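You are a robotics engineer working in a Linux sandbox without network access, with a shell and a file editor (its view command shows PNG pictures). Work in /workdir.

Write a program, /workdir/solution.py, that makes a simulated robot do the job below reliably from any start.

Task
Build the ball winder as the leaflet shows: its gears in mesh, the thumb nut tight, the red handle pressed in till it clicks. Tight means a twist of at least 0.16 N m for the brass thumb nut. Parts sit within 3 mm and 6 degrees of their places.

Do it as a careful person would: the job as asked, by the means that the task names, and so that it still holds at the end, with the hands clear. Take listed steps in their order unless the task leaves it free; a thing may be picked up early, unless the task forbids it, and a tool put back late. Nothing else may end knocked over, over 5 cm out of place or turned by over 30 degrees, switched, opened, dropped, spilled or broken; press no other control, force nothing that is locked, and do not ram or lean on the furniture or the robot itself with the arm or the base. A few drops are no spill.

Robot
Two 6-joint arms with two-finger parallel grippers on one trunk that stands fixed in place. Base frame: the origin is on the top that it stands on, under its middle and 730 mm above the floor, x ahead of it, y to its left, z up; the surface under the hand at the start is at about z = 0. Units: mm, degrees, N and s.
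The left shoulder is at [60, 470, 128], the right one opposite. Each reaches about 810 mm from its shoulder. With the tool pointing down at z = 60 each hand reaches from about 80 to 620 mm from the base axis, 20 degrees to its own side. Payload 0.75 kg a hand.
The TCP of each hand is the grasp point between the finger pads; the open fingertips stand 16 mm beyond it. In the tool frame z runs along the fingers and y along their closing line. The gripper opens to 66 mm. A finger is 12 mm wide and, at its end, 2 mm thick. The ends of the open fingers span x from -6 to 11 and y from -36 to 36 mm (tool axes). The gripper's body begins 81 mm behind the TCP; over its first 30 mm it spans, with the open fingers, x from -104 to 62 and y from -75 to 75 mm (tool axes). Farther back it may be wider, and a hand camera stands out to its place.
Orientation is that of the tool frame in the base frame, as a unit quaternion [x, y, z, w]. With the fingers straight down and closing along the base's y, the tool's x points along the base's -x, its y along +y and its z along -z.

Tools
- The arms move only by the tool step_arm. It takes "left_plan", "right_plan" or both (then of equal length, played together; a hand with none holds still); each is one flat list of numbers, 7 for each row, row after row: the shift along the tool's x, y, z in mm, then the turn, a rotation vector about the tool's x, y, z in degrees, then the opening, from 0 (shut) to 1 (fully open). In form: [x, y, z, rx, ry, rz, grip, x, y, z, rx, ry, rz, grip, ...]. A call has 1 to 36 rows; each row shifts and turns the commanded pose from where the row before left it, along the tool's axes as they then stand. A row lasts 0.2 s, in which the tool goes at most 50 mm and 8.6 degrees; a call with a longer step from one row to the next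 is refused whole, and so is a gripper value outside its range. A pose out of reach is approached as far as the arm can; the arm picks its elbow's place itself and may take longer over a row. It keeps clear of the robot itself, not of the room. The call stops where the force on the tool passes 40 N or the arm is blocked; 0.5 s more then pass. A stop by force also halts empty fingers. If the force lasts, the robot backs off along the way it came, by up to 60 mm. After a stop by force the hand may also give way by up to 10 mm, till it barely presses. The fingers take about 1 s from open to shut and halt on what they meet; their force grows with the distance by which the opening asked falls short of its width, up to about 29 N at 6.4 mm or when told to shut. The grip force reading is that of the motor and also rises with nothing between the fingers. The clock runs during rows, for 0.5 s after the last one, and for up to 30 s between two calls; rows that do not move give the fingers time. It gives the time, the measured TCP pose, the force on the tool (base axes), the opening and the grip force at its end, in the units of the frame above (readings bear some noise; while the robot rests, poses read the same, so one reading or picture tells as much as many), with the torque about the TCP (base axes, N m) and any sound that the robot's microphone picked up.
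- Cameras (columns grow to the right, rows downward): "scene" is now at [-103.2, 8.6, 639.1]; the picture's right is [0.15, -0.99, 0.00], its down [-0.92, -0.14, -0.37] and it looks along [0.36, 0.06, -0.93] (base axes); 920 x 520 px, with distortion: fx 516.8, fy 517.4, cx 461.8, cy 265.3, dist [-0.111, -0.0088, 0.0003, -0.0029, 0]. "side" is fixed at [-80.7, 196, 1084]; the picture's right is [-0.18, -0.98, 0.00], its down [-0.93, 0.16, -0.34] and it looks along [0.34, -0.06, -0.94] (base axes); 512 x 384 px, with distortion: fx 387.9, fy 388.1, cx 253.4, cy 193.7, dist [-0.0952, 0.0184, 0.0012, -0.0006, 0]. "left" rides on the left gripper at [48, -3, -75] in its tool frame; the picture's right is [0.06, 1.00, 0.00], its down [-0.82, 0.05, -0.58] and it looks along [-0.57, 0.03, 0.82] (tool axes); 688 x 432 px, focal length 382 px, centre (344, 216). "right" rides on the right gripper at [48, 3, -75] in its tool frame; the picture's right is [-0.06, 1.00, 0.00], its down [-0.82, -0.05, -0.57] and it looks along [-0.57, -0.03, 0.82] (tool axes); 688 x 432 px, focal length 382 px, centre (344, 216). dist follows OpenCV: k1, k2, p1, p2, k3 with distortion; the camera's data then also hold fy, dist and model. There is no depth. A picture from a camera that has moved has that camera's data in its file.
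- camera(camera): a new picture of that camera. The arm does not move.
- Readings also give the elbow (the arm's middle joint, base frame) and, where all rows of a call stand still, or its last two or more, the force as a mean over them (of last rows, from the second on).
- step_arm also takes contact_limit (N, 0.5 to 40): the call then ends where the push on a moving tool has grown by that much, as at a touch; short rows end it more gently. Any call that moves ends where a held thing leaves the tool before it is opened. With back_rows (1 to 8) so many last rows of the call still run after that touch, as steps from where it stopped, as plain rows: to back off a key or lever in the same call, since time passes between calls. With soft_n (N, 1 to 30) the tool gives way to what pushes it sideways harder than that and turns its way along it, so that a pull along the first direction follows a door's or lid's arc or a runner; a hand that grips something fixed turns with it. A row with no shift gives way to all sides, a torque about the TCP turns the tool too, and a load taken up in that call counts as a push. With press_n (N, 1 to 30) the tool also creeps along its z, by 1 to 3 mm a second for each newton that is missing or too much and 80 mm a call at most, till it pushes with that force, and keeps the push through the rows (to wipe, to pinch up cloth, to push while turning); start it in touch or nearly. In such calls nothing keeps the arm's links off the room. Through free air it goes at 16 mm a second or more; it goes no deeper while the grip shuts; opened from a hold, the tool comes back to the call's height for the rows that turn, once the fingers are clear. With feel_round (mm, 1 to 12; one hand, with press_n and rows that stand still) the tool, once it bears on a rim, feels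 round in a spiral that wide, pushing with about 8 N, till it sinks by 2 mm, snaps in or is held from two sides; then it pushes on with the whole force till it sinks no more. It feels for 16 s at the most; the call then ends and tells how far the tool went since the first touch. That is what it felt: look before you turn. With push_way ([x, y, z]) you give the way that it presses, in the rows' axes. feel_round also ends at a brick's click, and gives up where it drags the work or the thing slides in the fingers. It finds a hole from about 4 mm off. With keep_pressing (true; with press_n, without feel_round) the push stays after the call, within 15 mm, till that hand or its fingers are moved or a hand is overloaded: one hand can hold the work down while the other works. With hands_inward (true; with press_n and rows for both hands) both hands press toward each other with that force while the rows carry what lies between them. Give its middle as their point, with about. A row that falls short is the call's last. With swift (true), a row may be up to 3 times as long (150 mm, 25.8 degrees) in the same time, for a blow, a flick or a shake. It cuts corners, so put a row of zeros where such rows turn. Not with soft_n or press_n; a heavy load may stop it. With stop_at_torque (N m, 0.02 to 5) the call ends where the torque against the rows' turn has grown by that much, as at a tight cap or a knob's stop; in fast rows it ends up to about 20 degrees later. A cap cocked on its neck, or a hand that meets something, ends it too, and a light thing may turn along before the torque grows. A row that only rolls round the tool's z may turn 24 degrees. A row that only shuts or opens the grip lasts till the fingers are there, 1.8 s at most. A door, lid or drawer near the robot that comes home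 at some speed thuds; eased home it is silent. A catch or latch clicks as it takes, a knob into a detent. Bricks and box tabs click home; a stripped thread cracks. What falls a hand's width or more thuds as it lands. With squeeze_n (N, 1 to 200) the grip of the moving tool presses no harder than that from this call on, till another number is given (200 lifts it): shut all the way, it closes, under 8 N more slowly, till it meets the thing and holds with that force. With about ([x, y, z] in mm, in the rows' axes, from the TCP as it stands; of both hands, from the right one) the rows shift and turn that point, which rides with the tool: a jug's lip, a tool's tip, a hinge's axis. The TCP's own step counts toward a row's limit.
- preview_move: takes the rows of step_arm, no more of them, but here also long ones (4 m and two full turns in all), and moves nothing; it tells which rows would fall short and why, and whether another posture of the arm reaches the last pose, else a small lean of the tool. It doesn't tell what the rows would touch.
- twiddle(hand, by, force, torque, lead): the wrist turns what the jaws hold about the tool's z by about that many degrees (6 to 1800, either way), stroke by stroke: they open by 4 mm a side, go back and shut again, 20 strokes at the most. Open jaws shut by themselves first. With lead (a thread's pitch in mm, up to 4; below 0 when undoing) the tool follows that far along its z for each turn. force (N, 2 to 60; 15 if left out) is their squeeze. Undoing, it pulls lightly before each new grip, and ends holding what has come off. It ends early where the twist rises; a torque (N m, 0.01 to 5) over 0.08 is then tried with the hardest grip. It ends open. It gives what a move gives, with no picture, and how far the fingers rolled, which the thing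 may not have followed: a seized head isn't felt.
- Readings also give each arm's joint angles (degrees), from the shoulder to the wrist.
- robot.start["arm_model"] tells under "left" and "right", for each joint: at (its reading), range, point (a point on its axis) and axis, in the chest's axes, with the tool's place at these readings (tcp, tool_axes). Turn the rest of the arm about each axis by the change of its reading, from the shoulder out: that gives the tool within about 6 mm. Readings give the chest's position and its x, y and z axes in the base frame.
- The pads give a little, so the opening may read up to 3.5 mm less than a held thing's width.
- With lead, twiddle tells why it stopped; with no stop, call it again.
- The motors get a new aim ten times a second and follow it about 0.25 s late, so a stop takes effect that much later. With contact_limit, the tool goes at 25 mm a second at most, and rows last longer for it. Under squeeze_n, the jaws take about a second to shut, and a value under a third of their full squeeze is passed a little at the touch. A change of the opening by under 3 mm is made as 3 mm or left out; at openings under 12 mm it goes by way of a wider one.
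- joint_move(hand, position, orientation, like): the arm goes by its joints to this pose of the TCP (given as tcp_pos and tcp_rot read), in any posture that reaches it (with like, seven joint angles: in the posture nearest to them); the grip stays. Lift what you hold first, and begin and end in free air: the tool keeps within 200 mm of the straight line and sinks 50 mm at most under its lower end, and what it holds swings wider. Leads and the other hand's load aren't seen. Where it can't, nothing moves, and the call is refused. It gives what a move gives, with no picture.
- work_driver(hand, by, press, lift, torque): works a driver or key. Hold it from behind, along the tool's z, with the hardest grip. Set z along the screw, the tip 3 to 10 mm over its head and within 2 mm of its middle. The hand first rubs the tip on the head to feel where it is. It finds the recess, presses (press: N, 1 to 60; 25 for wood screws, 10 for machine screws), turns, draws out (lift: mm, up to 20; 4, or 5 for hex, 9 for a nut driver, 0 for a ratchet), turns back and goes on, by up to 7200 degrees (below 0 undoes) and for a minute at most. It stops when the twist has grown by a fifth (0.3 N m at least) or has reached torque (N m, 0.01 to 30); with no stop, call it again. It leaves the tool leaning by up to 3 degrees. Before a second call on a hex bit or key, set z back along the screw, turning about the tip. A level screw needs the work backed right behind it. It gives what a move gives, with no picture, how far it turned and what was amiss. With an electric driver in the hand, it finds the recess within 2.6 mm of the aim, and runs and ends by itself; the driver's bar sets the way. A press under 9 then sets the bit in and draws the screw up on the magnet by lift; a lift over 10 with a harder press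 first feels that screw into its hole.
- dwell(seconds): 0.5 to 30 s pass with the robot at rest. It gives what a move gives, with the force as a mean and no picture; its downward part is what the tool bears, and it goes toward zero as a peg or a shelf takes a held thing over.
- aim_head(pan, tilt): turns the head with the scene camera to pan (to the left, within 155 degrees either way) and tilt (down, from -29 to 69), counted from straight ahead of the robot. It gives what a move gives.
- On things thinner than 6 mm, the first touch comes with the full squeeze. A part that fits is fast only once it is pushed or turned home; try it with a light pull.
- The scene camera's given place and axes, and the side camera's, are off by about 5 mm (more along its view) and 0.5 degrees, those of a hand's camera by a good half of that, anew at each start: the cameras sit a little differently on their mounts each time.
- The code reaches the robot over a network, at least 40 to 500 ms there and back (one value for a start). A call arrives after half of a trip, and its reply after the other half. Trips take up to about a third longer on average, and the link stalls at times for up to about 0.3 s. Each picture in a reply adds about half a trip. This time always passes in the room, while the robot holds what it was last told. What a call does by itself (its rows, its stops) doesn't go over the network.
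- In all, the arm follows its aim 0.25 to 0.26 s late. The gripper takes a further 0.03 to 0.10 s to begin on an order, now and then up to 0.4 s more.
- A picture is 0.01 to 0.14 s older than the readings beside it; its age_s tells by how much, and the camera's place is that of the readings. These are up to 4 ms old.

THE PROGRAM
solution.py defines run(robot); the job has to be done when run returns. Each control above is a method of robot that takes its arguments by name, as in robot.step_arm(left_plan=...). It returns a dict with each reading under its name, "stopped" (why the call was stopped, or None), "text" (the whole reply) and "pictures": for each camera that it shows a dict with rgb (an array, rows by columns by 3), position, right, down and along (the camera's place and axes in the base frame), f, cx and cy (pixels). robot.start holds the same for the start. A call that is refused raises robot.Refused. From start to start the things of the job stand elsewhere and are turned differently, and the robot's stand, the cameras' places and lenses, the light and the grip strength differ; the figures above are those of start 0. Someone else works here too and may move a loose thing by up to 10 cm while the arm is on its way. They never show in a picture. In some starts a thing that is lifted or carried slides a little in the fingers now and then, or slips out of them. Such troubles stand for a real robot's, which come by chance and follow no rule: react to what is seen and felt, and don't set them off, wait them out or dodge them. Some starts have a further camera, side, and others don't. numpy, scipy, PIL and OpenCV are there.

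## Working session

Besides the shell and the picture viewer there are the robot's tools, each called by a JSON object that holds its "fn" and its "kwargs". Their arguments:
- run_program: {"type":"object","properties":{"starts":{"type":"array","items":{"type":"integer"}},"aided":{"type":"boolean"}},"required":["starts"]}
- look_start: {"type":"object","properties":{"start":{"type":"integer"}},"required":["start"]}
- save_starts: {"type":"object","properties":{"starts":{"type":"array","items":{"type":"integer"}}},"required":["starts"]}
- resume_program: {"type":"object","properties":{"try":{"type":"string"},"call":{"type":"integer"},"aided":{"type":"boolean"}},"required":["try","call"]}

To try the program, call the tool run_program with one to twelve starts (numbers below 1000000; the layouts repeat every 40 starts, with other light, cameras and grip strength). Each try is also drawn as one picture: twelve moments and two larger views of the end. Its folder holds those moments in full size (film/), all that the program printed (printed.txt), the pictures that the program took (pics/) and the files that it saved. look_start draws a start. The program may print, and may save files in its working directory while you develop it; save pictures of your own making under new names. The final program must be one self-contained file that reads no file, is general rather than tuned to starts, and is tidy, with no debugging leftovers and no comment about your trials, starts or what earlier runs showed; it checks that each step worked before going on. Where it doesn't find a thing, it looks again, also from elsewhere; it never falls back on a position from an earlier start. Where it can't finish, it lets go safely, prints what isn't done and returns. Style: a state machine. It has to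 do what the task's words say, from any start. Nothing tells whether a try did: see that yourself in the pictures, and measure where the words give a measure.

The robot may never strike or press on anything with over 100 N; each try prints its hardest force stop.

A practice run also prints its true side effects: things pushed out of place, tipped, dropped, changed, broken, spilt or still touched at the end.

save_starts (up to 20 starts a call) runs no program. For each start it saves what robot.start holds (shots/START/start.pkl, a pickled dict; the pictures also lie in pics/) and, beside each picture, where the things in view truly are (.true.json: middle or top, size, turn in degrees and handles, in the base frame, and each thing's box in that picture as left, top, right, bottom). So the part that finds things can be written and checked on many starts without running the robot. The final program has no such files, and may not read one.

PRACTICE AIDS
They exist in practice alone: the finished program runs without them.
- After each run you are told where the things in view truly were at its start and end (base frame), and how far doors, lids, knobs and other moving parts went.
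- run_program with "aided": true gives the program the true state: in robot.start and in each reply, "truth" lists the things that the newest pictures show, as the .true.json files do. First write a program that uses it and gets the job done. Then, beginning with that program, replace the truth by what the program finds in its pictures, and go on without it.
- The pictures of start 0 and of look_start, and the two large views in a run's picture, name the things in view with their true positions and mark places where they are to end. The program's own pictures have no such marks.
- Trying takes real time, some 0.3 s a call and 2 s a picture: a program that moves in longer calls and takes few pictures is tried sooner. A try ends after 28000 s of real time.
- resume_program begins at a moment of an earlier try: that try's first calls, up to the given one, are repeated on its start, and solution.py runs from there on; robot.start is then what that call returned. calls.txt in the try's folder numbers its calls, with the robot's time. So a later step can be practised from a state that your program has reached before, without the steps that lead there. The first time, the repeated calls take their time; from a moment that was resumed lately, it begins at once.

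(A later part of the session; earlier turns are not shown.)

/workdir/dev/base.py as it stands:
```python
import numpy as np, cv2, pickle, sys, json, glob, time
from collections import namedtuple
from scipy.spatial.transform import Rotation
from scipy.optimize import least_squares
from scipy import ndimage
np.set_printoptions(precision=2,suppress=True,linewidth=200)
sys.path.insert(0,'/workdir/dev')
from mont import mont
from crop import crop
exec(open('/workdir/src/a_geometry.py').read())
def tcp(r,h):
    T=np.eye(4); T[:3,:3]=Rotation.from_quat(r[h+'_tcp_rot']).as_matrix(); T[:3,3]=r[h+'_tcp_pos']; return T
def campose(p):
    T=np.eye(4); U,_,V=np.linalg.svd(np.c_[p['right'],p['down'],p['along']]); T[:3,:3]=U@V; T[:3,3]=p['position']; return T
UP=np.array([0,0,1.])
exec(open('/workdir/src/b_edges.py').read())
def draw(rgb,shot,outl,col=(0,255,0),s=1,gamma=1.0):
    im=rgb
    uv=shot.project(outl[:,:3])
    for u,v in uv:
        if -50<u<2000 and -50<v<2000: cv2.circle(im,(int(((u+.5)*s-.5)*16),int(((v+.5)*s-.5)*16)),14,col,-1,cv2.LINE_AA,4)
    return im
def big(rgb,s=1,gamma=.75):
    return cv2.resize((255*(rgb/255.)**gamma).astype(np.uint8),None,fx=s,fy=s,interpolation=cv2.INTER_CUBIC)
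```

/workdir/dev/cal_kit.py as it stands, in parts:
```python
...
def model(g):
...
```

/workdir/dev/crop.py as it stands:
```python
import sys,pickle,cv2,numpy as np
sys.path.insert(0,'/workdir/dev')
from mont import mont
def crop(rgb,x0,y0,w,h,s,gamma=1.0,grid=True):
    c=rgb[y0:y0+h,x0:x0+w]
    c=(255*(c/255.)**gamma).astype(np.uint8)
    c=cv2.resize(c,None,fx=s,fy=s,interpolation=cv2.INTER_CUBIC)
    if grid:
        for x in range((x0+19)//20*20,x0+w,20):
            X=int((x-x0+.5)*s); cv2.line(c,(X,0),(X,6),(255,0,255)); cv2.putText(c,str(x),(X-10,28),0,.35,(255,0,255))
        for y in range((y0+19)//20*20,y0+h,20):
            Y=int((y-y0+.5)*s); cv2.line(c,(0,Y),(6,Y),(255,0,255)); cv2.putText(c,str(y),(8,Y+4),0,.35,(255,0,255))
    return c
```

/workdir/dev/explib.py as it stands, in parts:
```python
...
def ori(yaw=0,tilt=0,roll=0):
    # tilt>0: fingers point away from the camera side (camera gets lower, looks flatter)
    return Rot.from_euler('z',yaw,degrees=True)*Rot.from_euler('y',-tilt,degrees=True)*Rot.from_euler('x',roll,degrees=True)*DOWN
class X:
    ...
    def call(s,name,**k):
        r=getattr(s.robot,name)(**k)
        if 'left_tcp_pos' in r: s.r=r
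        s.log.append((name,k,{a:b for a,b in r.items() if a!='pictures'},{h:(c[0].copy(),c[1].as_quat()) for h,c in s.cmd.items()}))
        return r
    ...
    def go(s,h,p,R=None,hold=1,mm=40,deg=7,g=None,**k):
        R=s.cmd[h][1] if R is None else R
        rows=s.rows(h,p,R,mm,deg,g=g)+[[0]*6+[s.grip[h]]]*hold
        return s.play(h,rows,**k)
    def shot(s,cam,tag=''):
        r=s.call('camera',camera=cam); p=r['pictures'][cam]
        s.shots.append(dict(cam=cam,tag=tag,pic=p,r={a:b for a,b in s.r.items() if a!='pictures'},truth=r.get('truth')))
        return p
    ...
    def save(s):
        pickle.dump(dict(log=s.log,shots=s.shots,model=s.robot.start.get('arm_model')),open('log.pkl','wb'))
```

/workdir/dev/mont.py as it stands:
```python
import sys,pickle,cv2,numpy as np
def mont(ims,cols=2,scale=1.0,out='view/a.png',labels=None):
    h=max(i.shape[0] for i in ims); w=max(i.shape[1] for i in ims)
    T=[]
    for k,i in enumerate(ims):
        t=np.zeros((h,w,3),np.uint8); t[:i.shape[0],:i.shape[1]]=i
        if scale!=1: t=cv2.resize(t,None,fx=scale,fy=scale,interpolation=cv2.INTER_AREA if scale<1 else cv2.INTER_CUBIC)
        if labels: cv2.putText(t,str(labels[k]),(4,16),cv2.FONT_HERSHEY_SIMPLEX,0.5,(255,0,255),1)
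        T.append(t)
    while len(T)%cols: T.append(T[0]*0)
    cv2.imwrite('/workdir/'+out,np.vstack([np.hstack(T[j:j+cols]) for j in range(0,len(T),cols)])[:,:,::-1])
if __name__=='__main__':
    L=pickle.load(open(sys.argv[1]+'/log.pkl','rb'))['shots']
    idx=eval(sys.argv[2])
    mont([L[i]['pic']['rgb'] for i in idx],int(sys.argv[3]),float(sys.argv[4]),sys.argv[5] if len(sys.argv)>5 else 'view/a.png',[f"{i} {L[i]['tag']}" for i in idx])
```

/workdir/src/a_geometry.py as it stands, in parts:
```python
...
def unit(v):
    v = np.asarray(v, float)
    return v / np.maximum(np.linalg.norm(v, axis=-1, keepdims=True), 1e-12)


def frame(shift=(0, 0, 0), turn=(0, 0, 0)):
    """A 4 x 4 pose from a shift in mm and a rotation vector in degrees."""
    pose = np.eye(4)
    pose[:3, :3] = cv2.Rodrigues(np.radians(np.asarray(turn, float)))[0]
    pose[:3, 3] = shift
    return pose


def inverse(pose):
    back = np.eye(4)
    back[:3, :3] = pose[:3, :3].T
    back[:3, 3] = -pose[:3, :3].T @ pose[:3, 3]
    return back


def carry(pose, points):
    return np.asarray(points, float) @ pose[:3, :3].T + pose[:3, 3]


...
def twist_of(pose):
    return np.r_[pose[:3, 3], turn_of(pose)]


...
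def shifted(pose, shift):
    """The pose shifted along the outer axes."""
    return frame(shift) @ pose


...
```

View /workdir/start0/pics/000_scene.png

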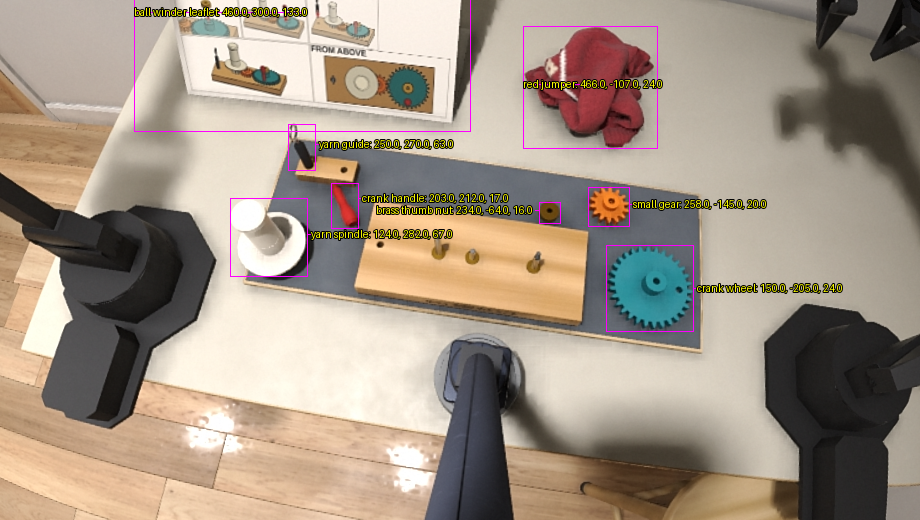

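```bash
cd /workdir && python dev/mont.py runs/004_start0 "[0,2,7,9,12,16,19,21,24]" 3 0.8 view/a.png
```

```text
(no output)
```

View /workdir/view/a.png

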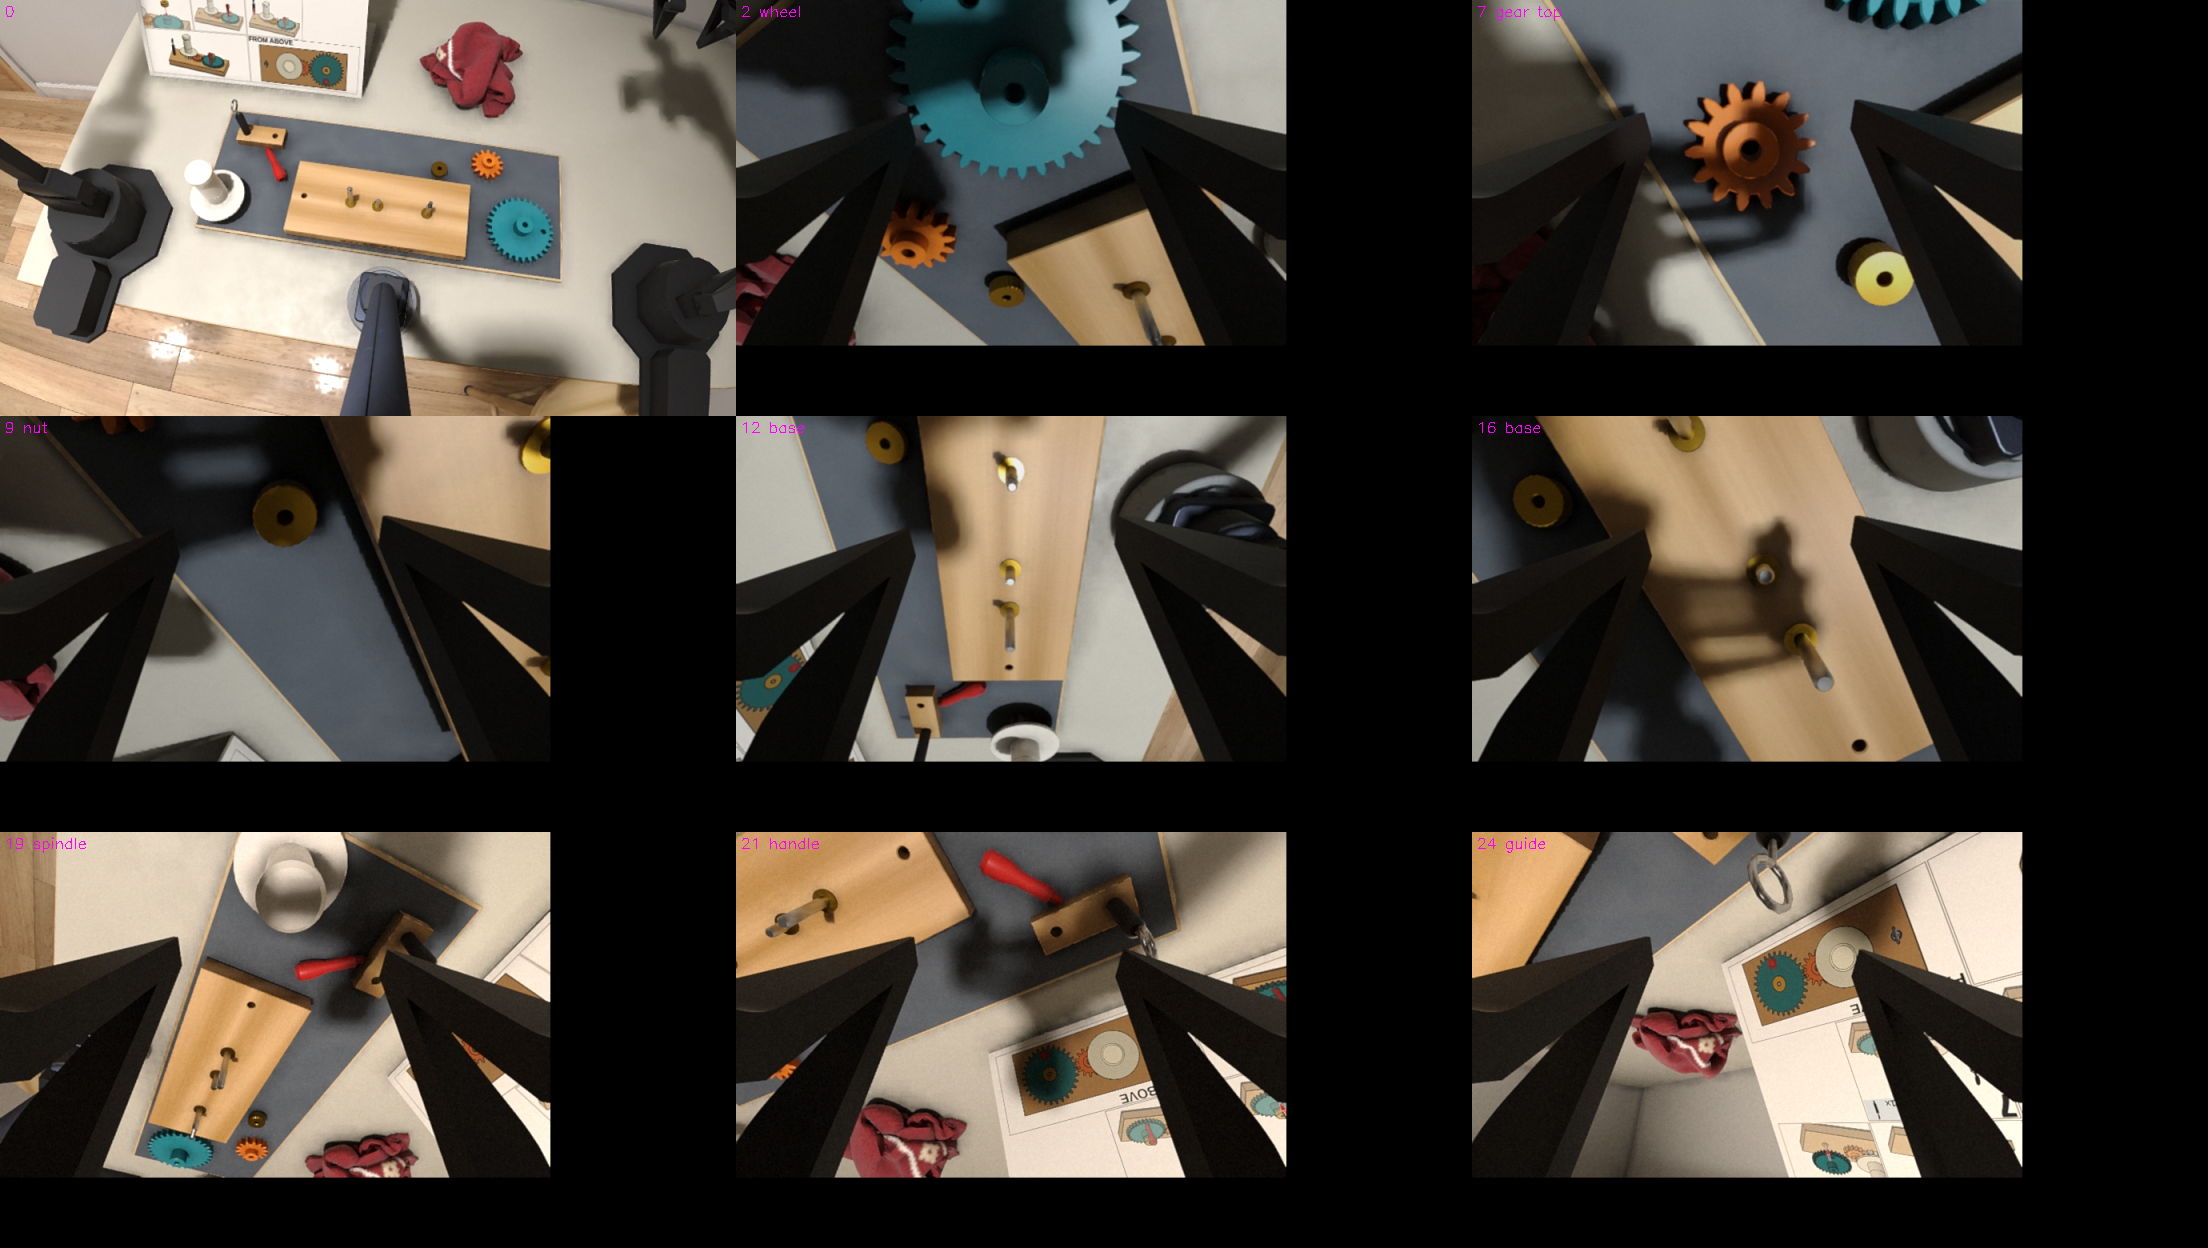

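```bash
cd /workdir && python -c "
exec(open('dev/base.py').read())
L=pickle.load(open('runs/004_start0/log.pkl','rb'))
print(json.dumps(L['model']['right'],default=lambda a:np.asarray(a).tolist())[:1500])
for n,k,r,c in L['log']:
    if n=='step_arm': print({a:b for a,b in r.items() if a not in('truth',)}); break
for i in range(40):
    t={x['name']:x for f in glob.glob(f'shots/{i}/pics/*.true.json') for x in json.load(open(f))['things']}
    l=t.get('ball winder leaflet'); s=pickle.load(open(f'shots/{i}/start.pkl','rb'))
    print(i,l and (l['centre'][:2],l['yaw'],l['size']),s['left_tcp_pos'],s['chest position'])
"
```

```text
{"at": [29.81, -7.89, 0.0, 83.87, 0.01, 104.57, 30.0], "range": [[-175.0, 175.0], [-104.0, 70.0], [0.0, 0.0], [2.0, 178.0], [-175.0, 175.0], [-105.0, 126.0], [-175.0, 175.0]], "point": [[60.0, -470.0, -48.0], [60.0, -470.0, 0.0], [60.0, -470.0, 0.0], [75.4, -461.2, 305.4], [243.8, -364.7, 353.8], [328.0, -316.4, 378.1], [327.1, -316.9, 273.3]], "axis": [[0.0, 0.0, 1.0], [-0.4972, 0.8676, 0.0], [0.0, 0.0, 0.0], [-0.4972, 0.8676, 0.0], [0.8418, 0.4824, 0.2423], [-0.4972, 0.8676, 0.0001], [-0.0084, -0.0047, -1.0]], "slides": [false, false, false, false, false, false, false], "tcp": [326.4, -317.4, 178.3], "tool_axes": [[-1.0, 0.0039, 0.0076], [0.0039, 1.0, -0.0047], [-0.0076, -0.0047, -1.0]]}
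{'stopped': None, 'text': "t: 3.1\nleft_tcp_pos: [396.9, 470.4, 301.3]\nleft_tcp_rot: [0.001, 1.0, 0.0, -0.006]\nleft_force: [2.0, -0.3, 2.7]\nleft_mean force: [2.9, 0.5, 3.15]\nleft_torque: [-0.1, 0.2, -0.03]\nleft_grip_width: 66.0\nleft_gripper_force: 0.0\nleft_joint angles: [-0.1, -2.2, 0.0, 78.5, 0.0, 104.4, -0.2]\nleft_elbow: [108.0, 470.1, 429.8]\nright_tcp_pos: [151.5, -203.7, 184.1]\nright_tcp_rot: [-0.498, 0.867, 0.0, 0.006]\nright_force: [1.4, -1.4, 2.8]\nright_mean force: [0.17, -0.39, 4.33]\nright_torque: [-0.07, 0.05, -0.01]\nright_grip_width: 66.0\nright_gripper_force: 0.1\nright_joint angles: [71.3, -14.2, 0.0, 113.7, -0.4, 80.0, 11.6]\nright_elbow: [55.0, -484.8, 433.1]\nright joints allow a turn about the tool's z of: [160.0, -180.0]\nchest position: [-0.1, -0.0, 128.0]\nchest axes: [[1.0, 0.0, 0.0], [0.0, 1.0, 0.0], [0.0, 0.0, 1.0]]\nhead pan, tilt: [8.7, 68.6]", 't': 3.1, 'left_tcp_pos': [396.9, 470.4, 301.3], 'left_tcp_rot': [0.001, 1.0, 0.0, -0.006], 'left_force': [2.0, -0.3, 2.7], 'left_mean force': [2.9, 0.5, 3.15], 'left_torque': [-0.1, 0.2, -0.03], 'left_grip_width': 66.0, 'left_gripper_force': 0.0, 'left_joint angles': [-0.1, -2.2, 0.0, 78.5, 0.0, 104.4, -0.2], 'left_elbow': [108.0, 470.1, 429.8], 'right_tcp_pos': [151.5, -203.7, 184.1], 'right_tcp_rot': [-0.498, 0.867, 0.0, 0.006], 'right_force': [1.4, -1.4, 2.8], 'right_mean force': [0.17, -0.39, 4.33], 'right_torque': [-0.07, 0.05, -0.01], 'right_grip_width': 66.0, 'right_gripper_force': 0.1, 'right_joint angles': [71.3, -14.2, 0.0, 113.7, -0.4, 80.0, 11.6], 'right_elbow': [55.0, -484.8, 433.1], "right joints allow a turn about the tool's z of": [160.0, -180.0], 'chest position': [-0.1, -0.0, 128.0], 'chest axes': [[1.0, 0.0, 0.0], [0.0, 1.0, 0.0], [0.0, 0.0, 1.0]], 'head pan, tilt': [8.7, 68.6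]}
0 ([460.0, 300.0], -90.0, [420.0, 193.0, 265.0]) [396.8, 470.4, 301.3] [-0.1, -0.0, 128.0]
1 ([482.0, 289.0], -86.0, [420.0, 193.0, 265.0]) [290.2, 13.9, 227.3] [0.1, -0.1, 128.0]
2 ([464.0, 241.0], -85.0, [420.0, 193.0, 265.0]) [319.3, 153.4, 228.7] [0.1, 0.2, 127.8]
3 ([490.0, 241.0], -78.0, [420.0, 193.0, 265.0]) [340.9, 97.7, 227.4] [-0.0, -0.1, 127.8]
4 ([474.0, 226.0], -92.0, [420.0, 193.0, 265.0]) [349.0, 62.2, 227.7] [-0.1, -0.0, 128.0]
5 ([486.0, 276.0], -97.0, [420.0, 193.0, 265.0]) [310.7, 170.3, 288.1] [0.1, 0.1, 128.0]
6 ([462.0, 287.0], -87.0, [420.0, 193.0, 265.0]) [289.6, 20.1, 227.3] [0.0, -0.1, 128.0]
7 ([467.0, 259.0], -80.0, [420.0, 193.0, 265.0]) [314.8, 162.6, 228.7] [0.3, 0.0, 127.9]
8 ([499.0, 231.0], -97.0, [420.0, 193.0, 265.0]) [289.9, 11.8, 227.0] [-0.1, 0.3, 127.9]
9 ([460.0, 233.0], -89.0, [420.0, 193.0, 265.0]) [342.7, 90.0, 257.3] [0.1, -0.2, 127.9]
10 ([486.0, 190.0], -78.0, [420.0, 193.0, 265.0]) [320.9, 149.6, 228.7] [-0.0, -0.0, 128.1]
11 ([491.0, 268.0], -79.0, [420.0, 193.0, 265.0]) [340.5, 101.0, 253.8] [-0.2, 0.1, 128.0]
12 ([470.0, 281.0], -93.0, [420.0, 193.0, 265.0]) [346.8, 74.6, 227.7] [0.2, -0.1, 127.9]
13 ([496.0, 247.0], -93.0, [420.0, 193.0, 265.0]) [336.4, 111.0, 228.2] [0.0, -0.0, 127.9]
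14 ([482.0, 238.0], -82.0, [420.0, 193.0, 265.0]) [348.1, 65.5, 228.3] [0.0, -0.0, 128.0]
15 ([480.0, 297.0], -95.0, [420.0, 193.0, 265.0]) [287.2, 43.8, 265.6] [-0.0, -0.1, 128.1]
16 ([509.0, 234.0], -102.0, [420.0, 193.0, 265.0]) [348.7, 64.6, 227.9] [0.0, 0.0, 127.9]
17 ([488.0, 249.0], -96.0, [420.0, 193.0, 265.0]) [353.3, 36.1, 226.8] [0.1, -0.1, 128.0]
18 ([512.0, 253.0], -92.0, [420.0, 193.0, 265.0]) [289.9, 9.2, 227.9] [0.1, 0.0, 128.1]
19 ([443.0, 212.0], -92.0, [420.0, 193.0, 265.0]) [289.0, 27.7, 227.7] [-0.1, -0.1, 128.1]
20 ([451.0, 292.0], -93.0, [420.0, 193.0, 265.0]) [339.4, 103.6, 228.2] [-0.2, 0.0, 128.0]
21 ([462.0, 210.0], -91.0, [420.0, 193.0, 265.0]) [347.2, 73.2, 228.1] [0.0, 0.1, 128.1]
22 ([487.0, 186.0], -90.0, [420.0, 193.0, 265.0]) [295.4, 196.6, 300.1] [-0.0, 0.1, 128.0]
23 ([472.0, 288.0], -85.0, [420.0, 193.0, 265.0]) [289.8, 18.7, 227.3] [-0.1, 0.2, 128.0]
24 ([468.0, 188.0], -87.0, [420.0, 193.0, 265.0]) [280.7, 72.8, 267.5] [0.1, -0.0, 128.0]
25 ([481.0, 248.0], -87.0, [420.0, 193.0, 265.0]) [395.9, 469.8, 251.5] [0.0, 0.2, 128.0]
26 ([505.0, 229.0], -103.0, [420.0, 193.0, 265.0]) [331.6, 125.3, 228.5] [0.2, 0.1, 128.2]
27 ([504.0, 252.0], -86.0, [420.0, 193.0, 265.0]) [308.5, 174.8, 262.8] [-0.0, 0.0, 128.0]
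28 ([511.0, 243.0], -101.0, [420.0, 193.0, 265.0]) [349.1, 62.2, 227.6] [0.1, -0.1, 128.0]
29 ([504.0, 210.0], -90.0, [420.0, 193.0, 265.0]) [347.6, 71.5, 252.4] [0.1, 0.0, 128.0]
30 ([468.0, 275.0], -96.0, [420.0, 193.0, 265.0]) [395.2, 471.0, 204.1] [0.0, -0.1, 128.0]
31 ([483.0, 203.0], -81.0, [420.0, 193.0, 265.0]) [287.8, 40.3, 272.9] [0.1, -0.0, 127.9]
32 ([505.0, 233.0], -103.0, [420.0, 193.0, 265.0]) [360.1, 213.8, 228.8] [0.0, 0.1, 128.0]
33 ([495.0, 240.0], -94.0, [420.0, 193.0, 265.0]) [353.3, 36.2, 227.2] [-0.0, 0.0, 127.8]
34 ([461.0, 235.0], -96.0, [420.0, 193.0, 265.0]) [324.1, 143.8, 229.3] [0.1, 0.0, 128.1]
35 ([460.0, 317.0], -89.0, [420.0, 193.0, 265.0]) [355.8, 220.6, 229.1] [0.0, -0.2, 128.0]
36 ([463.0, 315.0], -84.0, [420.0, 193.0, 265.0]) [322.9, 146.8, 228.6] [0.0, 0.1, 128.2]
37 ([471.0, 255.0], -91.0, [420.0, 193.0, 265.0]) [395.1, 469.4, 204.5] [0.1, 0.0, 128.0]
38 ([508.0, 208.0], -81.0, [420.0, 193.0, 265.0]) [350.3, 54.6, 226.8] [0.0, 0.0, 127.9]
39 ([486.0, 266.0], -95.0, [420.0, 193.0, 265.0]) [352.8, 35.0, 226.3] [-0.1, 0.0, 127.9]
```

```bash
cd /workdir && python -c "
exec(open('dev/base.py').read())
I=[1,3,5,8,11,14,17,20,23,26,30,35]
mont([pickle.load(open(f'shots/{i}/start.pkl','rb'))['pictures']['scene']['rgb'][40:400,160:800] for i in I],3,1.0,labels=I)
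"
```

```text
(no output)
```

View /workdir/view/a.png

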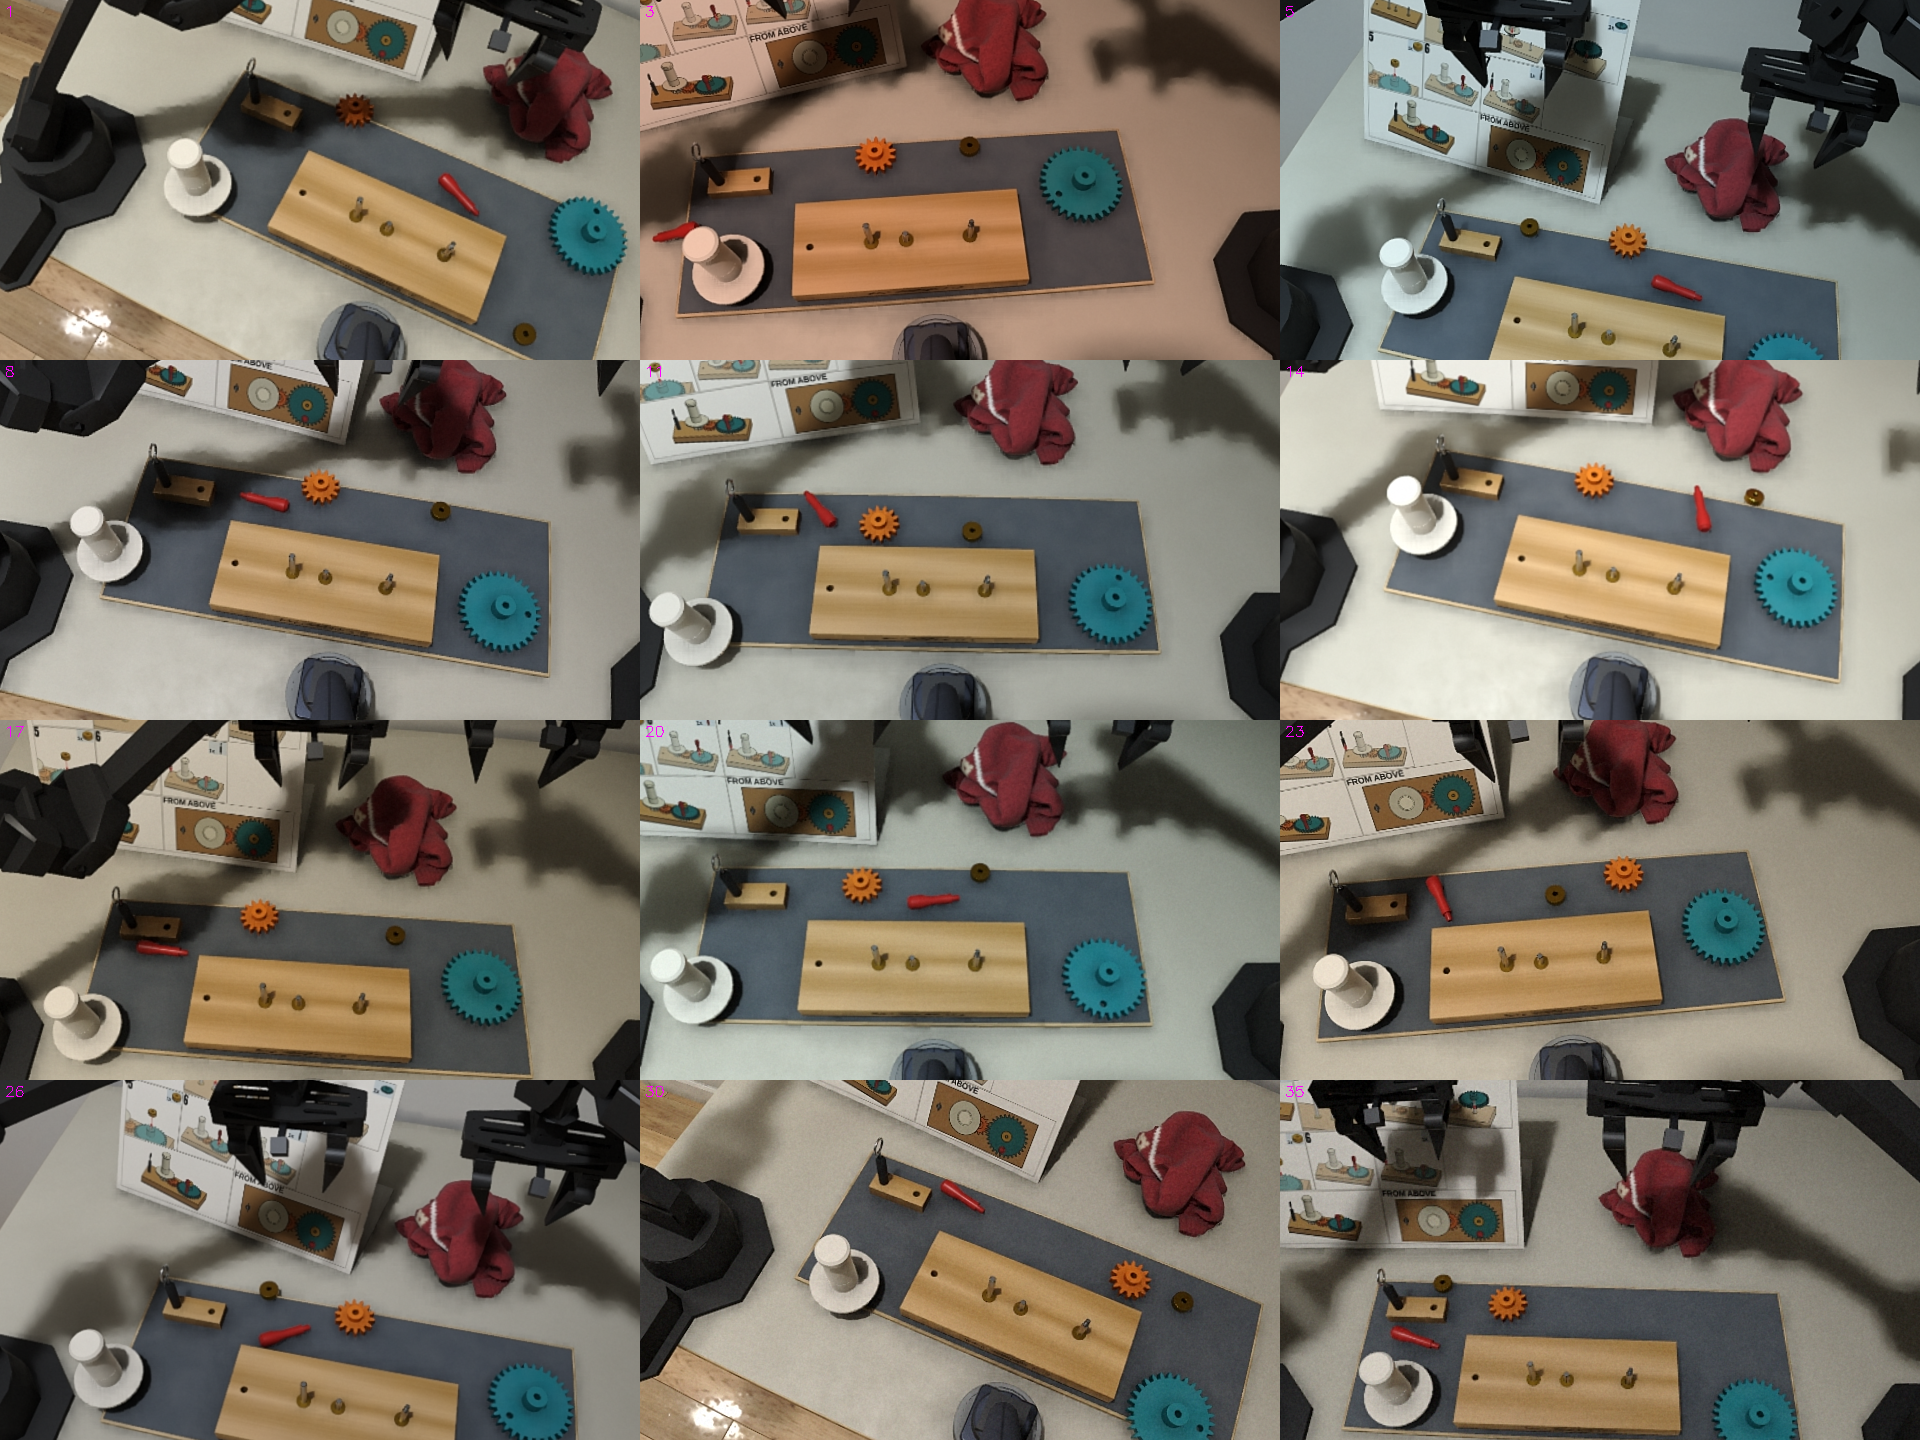

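```bash
cd /workdir && cat > dev/kin.py <<'EOF'
exec(open('/workdir/dev/base.py').read())
class Chain:
    def __init__(self, model, reading):
        used = [k for k, axis in enumerate(model["axis"]) if np.any(axis)]
        self.used=used
        chest = frame(reading["chest position"])
        self.points = carry(chest, model["point"])[used]
        self.axes = unit(np.array(model["axis"])[used])
        self.at = np.array(model["at"])[used]
        self.range = np.array(model["range"])[used]
        self.tool = shifted(frame(model["tcp"]), chest[:3, 3])
        u,_,v=np.linalg.svd(np.transpose(model["tool_axes"]))
        self.tool[:3, :3] = u@v
    def forward(self, q):
        pose, points, axes = np.eye(4), [], []
        for point, axis, angle in zip(self.points, self.axes, q - self.at):
            points.append(carry(pose, point)); axes.append(pose[:3, :3] @ axis)
            pose = pose @ frame(point, axis * angle) @ frame(-point)
        pose = pose @ self.tool
        points, axes = carry(inverse(pose), points), np.array(axes) @ pose[:3, :3]
        return pose, np.hstack([np.radians(np.cross(points, axes)), axes]).T
EOF
cat > solution.py <<'EOF'
import sys; sys.path.insert(0,'/workdir/dev')
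exec(open('/workdir/dev/kin.py').read())
from explib import X, ori
def run(robot):
    x=X(robot)
    try:
        for h,sg in (('left',1),('right',-1)):
            p=x.cmd[h][0]
            x.go(h,[250,p[1],max(p[2],280)],ori(0))
        x.go('left',[230,350,300],ori(-30))
        x.go('right',[230,-300,280],ori(30))
        x.go('right',[145,0,130],ori(80),hold=3)
        h='right'
        C=Chain(robot.start['arm_model'][h],robot.start)
        def q(): return np.array(x.r[h+'_joint angles'])[C.used]
        print(twist_of(inverse(C.forward(q())[0])@tcp(x.r,h)))
        T,J=C.forward(q())
        step=np.array([.15,.15,-.2,.4,.4,.4])
        n=0
        for sg,N in ((1,6),(-1,12),(1,12),(-1,6)):
            for i in range(N):
                x.call('step_arm',right_plan=[float(v) for v in list(J@step*sg)+[1]+[0]*6+[1]])
                if i%3==2: x.shot(h,'h')
            x.call('dwell',seconds=3); x.call('dwell',seconds=10)
        # dither
        for k in range(4):
            x.call('step_arm',right_plan=[float(v) for v in list(J@step*(6 if k%2 else -6))+[1]+[0]*6+[1]])
            x.call('step_arm',right_plan=[float(v) for v in list(J@step*(-6 if k%2 else 6))+[1]+[0]*6+[1]])
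            amp=[0]+[5*(-1)**i*(1-i/10) for i in range(10)]+[0]
            x.call('step_arm',right_plan=[float(v) for a,b in zip(amp,amp[1:]) for v in list(J@step*(b-a))+[1]]+[0]*6+[1])
            x.shot(h,'d')
    finally: x.save()
EOF
```

```text
(no output)
```

{"fn": "run_program", "kwargs": {"starts": [1,2,3]}}

```text
start 1: the program ran to its end; ended at 146 s after 77 calls; force stops 0; side effects: none; picture: runs/006_start1/film.png
truly, at the start (base frame, mm): small gear middle [304.0, 139.0, 20.0], turned 75.0 degrees; yarn spindle middle [95.0, 272.0, 67.0], turned 62.0 degrees; crank wheel middle [268.0, -224.0, 24.0], turned -1.0 degrees; yarn guide middle [250.0, 270.0, 63.0], turned -90.0 degrees; brass thumb nut middle [101.0, -180.0, 16.0], turned 133.0 degrees; crank handle middle [243.0, -42.0, 17.0], turned -115.0 degrees; winder project board middle [190.0, 20.0, 14.0], turned -90.0 degrees; ball winder base middle [145.0, 25.0, 49.0], turned -90.0 degrees; red jumper middle [466.0, -107.0, 24.0], its own corners (two of the hem, then the upper outer ends) [[479.0, -11.0, 5.0], [554.0, -193.0, 3.0], [491.0, -150.0, 8.0], [411.0, -113.0, 3.0]], the middle of its top edge [532.0, -83.0, 1.0], 20% lying open; ball winder leaflet middle [482.0, 289.0, 133.0], turned -86.0 degrees
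truly, at the end (base frame, mm): small gear middle [304.0, 139.0, 20.0], turned 75.0 degrees; yarn spindle middle [95.0, 272.0, 67.0], turned 62.0 degrees; crank wheel middle [268.0, -224.0, 24.0], turned -1.0 degrees; yarn guide middle [250.0, 270.0, 63.0], turned -90.0 degrees; brass thumb nut middle [101.0, -180.0, 16.0], turned 133.0 degrees; crank handle middle [243.0, -42.0, 17.0], turned -115.0 degrees; ball winder base middle [145.0, 25.0, 49.0], turned -90.0 degrees; winder project board middle [190.0, 20.0, 14.0], turned -90.0 degrees; ball winder leaflet middle [482.0, 289.0, 133.0], turned -86.0 degrees; red jumper middle [466.0, -107.0, 24.0], its own corners (two of the hem, then the upper outer ends) [[479.0, -11.0, 5.0], [554.0, -193.0, 3.0], [491.0, -150.0, 8.0], [411.0, -113.0, 3.0]], the middle of its top edge [532.0, -83.0, 1.0], 20% lying open
[-0.17  0.13  0.05  0.07  0.02 -0.03]

start 2: the program ran to its end; ended at 142 s after 77 calls; force stops 0; side effects: none; picture: runs/006_start2/film.png
truly, at the start (base frame, mm): small gear middle [292.0, 200.0, 20.0], turned -24.0 degrees; yarn spindle middle [79.0, 249.0, 67.0], turned -134.0 degrees; crank wheel middle [259.0, -220.0, 24.0], turned -2.0 degrees; yarn guide middle [250.0, 270.0, 63.0], turned -90.0 degrees; brass thumb nut middle [254.0, 58.0, 16.0], turned -114.0 degrees; crank handle middle [305.0, -58.0, 15.0], turned -3.0 degrees; ball winder leaflet middle [464.0, 241.0, 133.0], turned -85.0 degrees; red jumper middle [466.0, -107.0, 24.0], its own corners (two of the hem, then the upper outer ends) [[479.0, -11.0, 5.0], [554.0, -193.0, 3.0], [491.0, -150.0, 8.0], [411.0, -112.0, 3.0]], the middle of its top edge [532.0, -83.0, 1.0], 20% lying open;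 winder project board middle [190.0, 20.0, 14.0], turned -90.0 degrees; ball winder base middle [145.0, 25.0, 49.0], turned -90.0 degrees
truly, at the end (base frame, mm): small gear middle [292.0, 200.0, 20.0], turned -24.0 degrees; yarn spindle middle [79.0, 249.0, 67.0], turned -134.0 degrees; crank wheel middle [259.0, -220.0, 24.0], turned -2.0 degrees; yarn guide middle [250.0, 270.0, 63.0], turned -90.0 degrees; brass thumb nut middle [254.0, 58.0, 16.0], turned -114.0 degrees; crank handle middle [305.0, -58.0, 15.0], turned -3.0 degrees; ball winder base middle [145.0, 25.0, 49.0], turned -90.0 degrees; winder project board middle [190.0, 20.0, 14.0], turned -90.0 degrees; ball winder leaflet middle [464.0, 241.0, 133.0], turned -85.0 degrees; red jumper middle [466.0, -107.0, 24.0], its own corners (two of the hem, then the upper outer ends) [[479.0, -11.0, 5.0], [554.0, -193.0, 3.0], [491.0, -150.0, 8.0], [411.0, -112.0, 3.0]], the middle of its top edge [532.0, -83.0, 1.0], 20% lying open
[ 0.33  0.34  0.09 -0.02  0.01 -0.06]

start 3: the program ran to its end; ended at 128 s after 77 calls; force stops 0; side effects: none; picture: runs/006_start3/film.png
truly, at the start (base frame, mm): small gear middle [279.0, 64.0, 20.0], turned 100.0 degrees; yarn spindle middle [123.0, 243.0, 67.0], turned -112.0 degrees; crank wheel middle [217.0, -206.0, 24.0], turned 115.0 degrees; yarn guide middle [250.0, 270.0, 63.0], turned -90.0 degrees; brass thumb nut middle [282.0, -63.0, 16.0], turned 162.0 degrees; crank handle middle [185.0, 330.0, 13.0], turned 136.0 degrees; ball winder leaflet middle [490.0, 241.0, 133.0], turned -78.0 degrees; winder project board middle [190.0, 20.0, 14.0], turned -90.0 degrees; ball winder base middle [145.0, 25.0, 49.0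], turned -90.0 degrees; red jumper middle [466.0, -107.0, 24.0], its own corners (two of the hem, then the upper outer ends) [[479.0, -11.0, 5.0], [554.0, -193.0, 3.0], [491.0, -150.0, 8.0], [411.0, -112.0, 3.0]], the middle of its top edge [532.0, -83.0, 1.0], 20% lying open
truly, at the end (base frame, mm): small gear middle [279.0, 64.0, 20.0], turned 100.0 degrees; yarn spindle middle [123.0, 243.0, 67.0], turned -112.0 degrees; crank wheel middle [217.0, -206.0, 24.0], turned 115.0 degrees; yarn guide middle [250.0, 270.0, 63.0], turned -90.0 degrees; brass thumb nut middle [282.0, -63.0, 16.0], turned 162.0 degrees; crank handle middle [185.0, 330.0, 13.0], turned 136.0 degrees; ball winder base middle [145.0, 25.0, 49.0], turned -90.0 degrees; winder project board middle [190.0, 20.0, 14.0], turned -90.0 degrees; red jumper middle [466.0, -107.0, 24.0], its own corners (two of the hem, then the upper outer ends) [[479.0, -11.0, 5.0], [554.0, -193.0, 3.0], [491.0, -150.0, 8.0], [411.0, -112.0, 3.0]], the middle of its top edge [532.0, -83.0, 1.0], 20% lying open; ball winder leaflet middle [490.0, 241.0, 133.0], turned -78.0 degrees
[-0.15  0.55 -0.18 -0.02 -0.06 -0.02]
```

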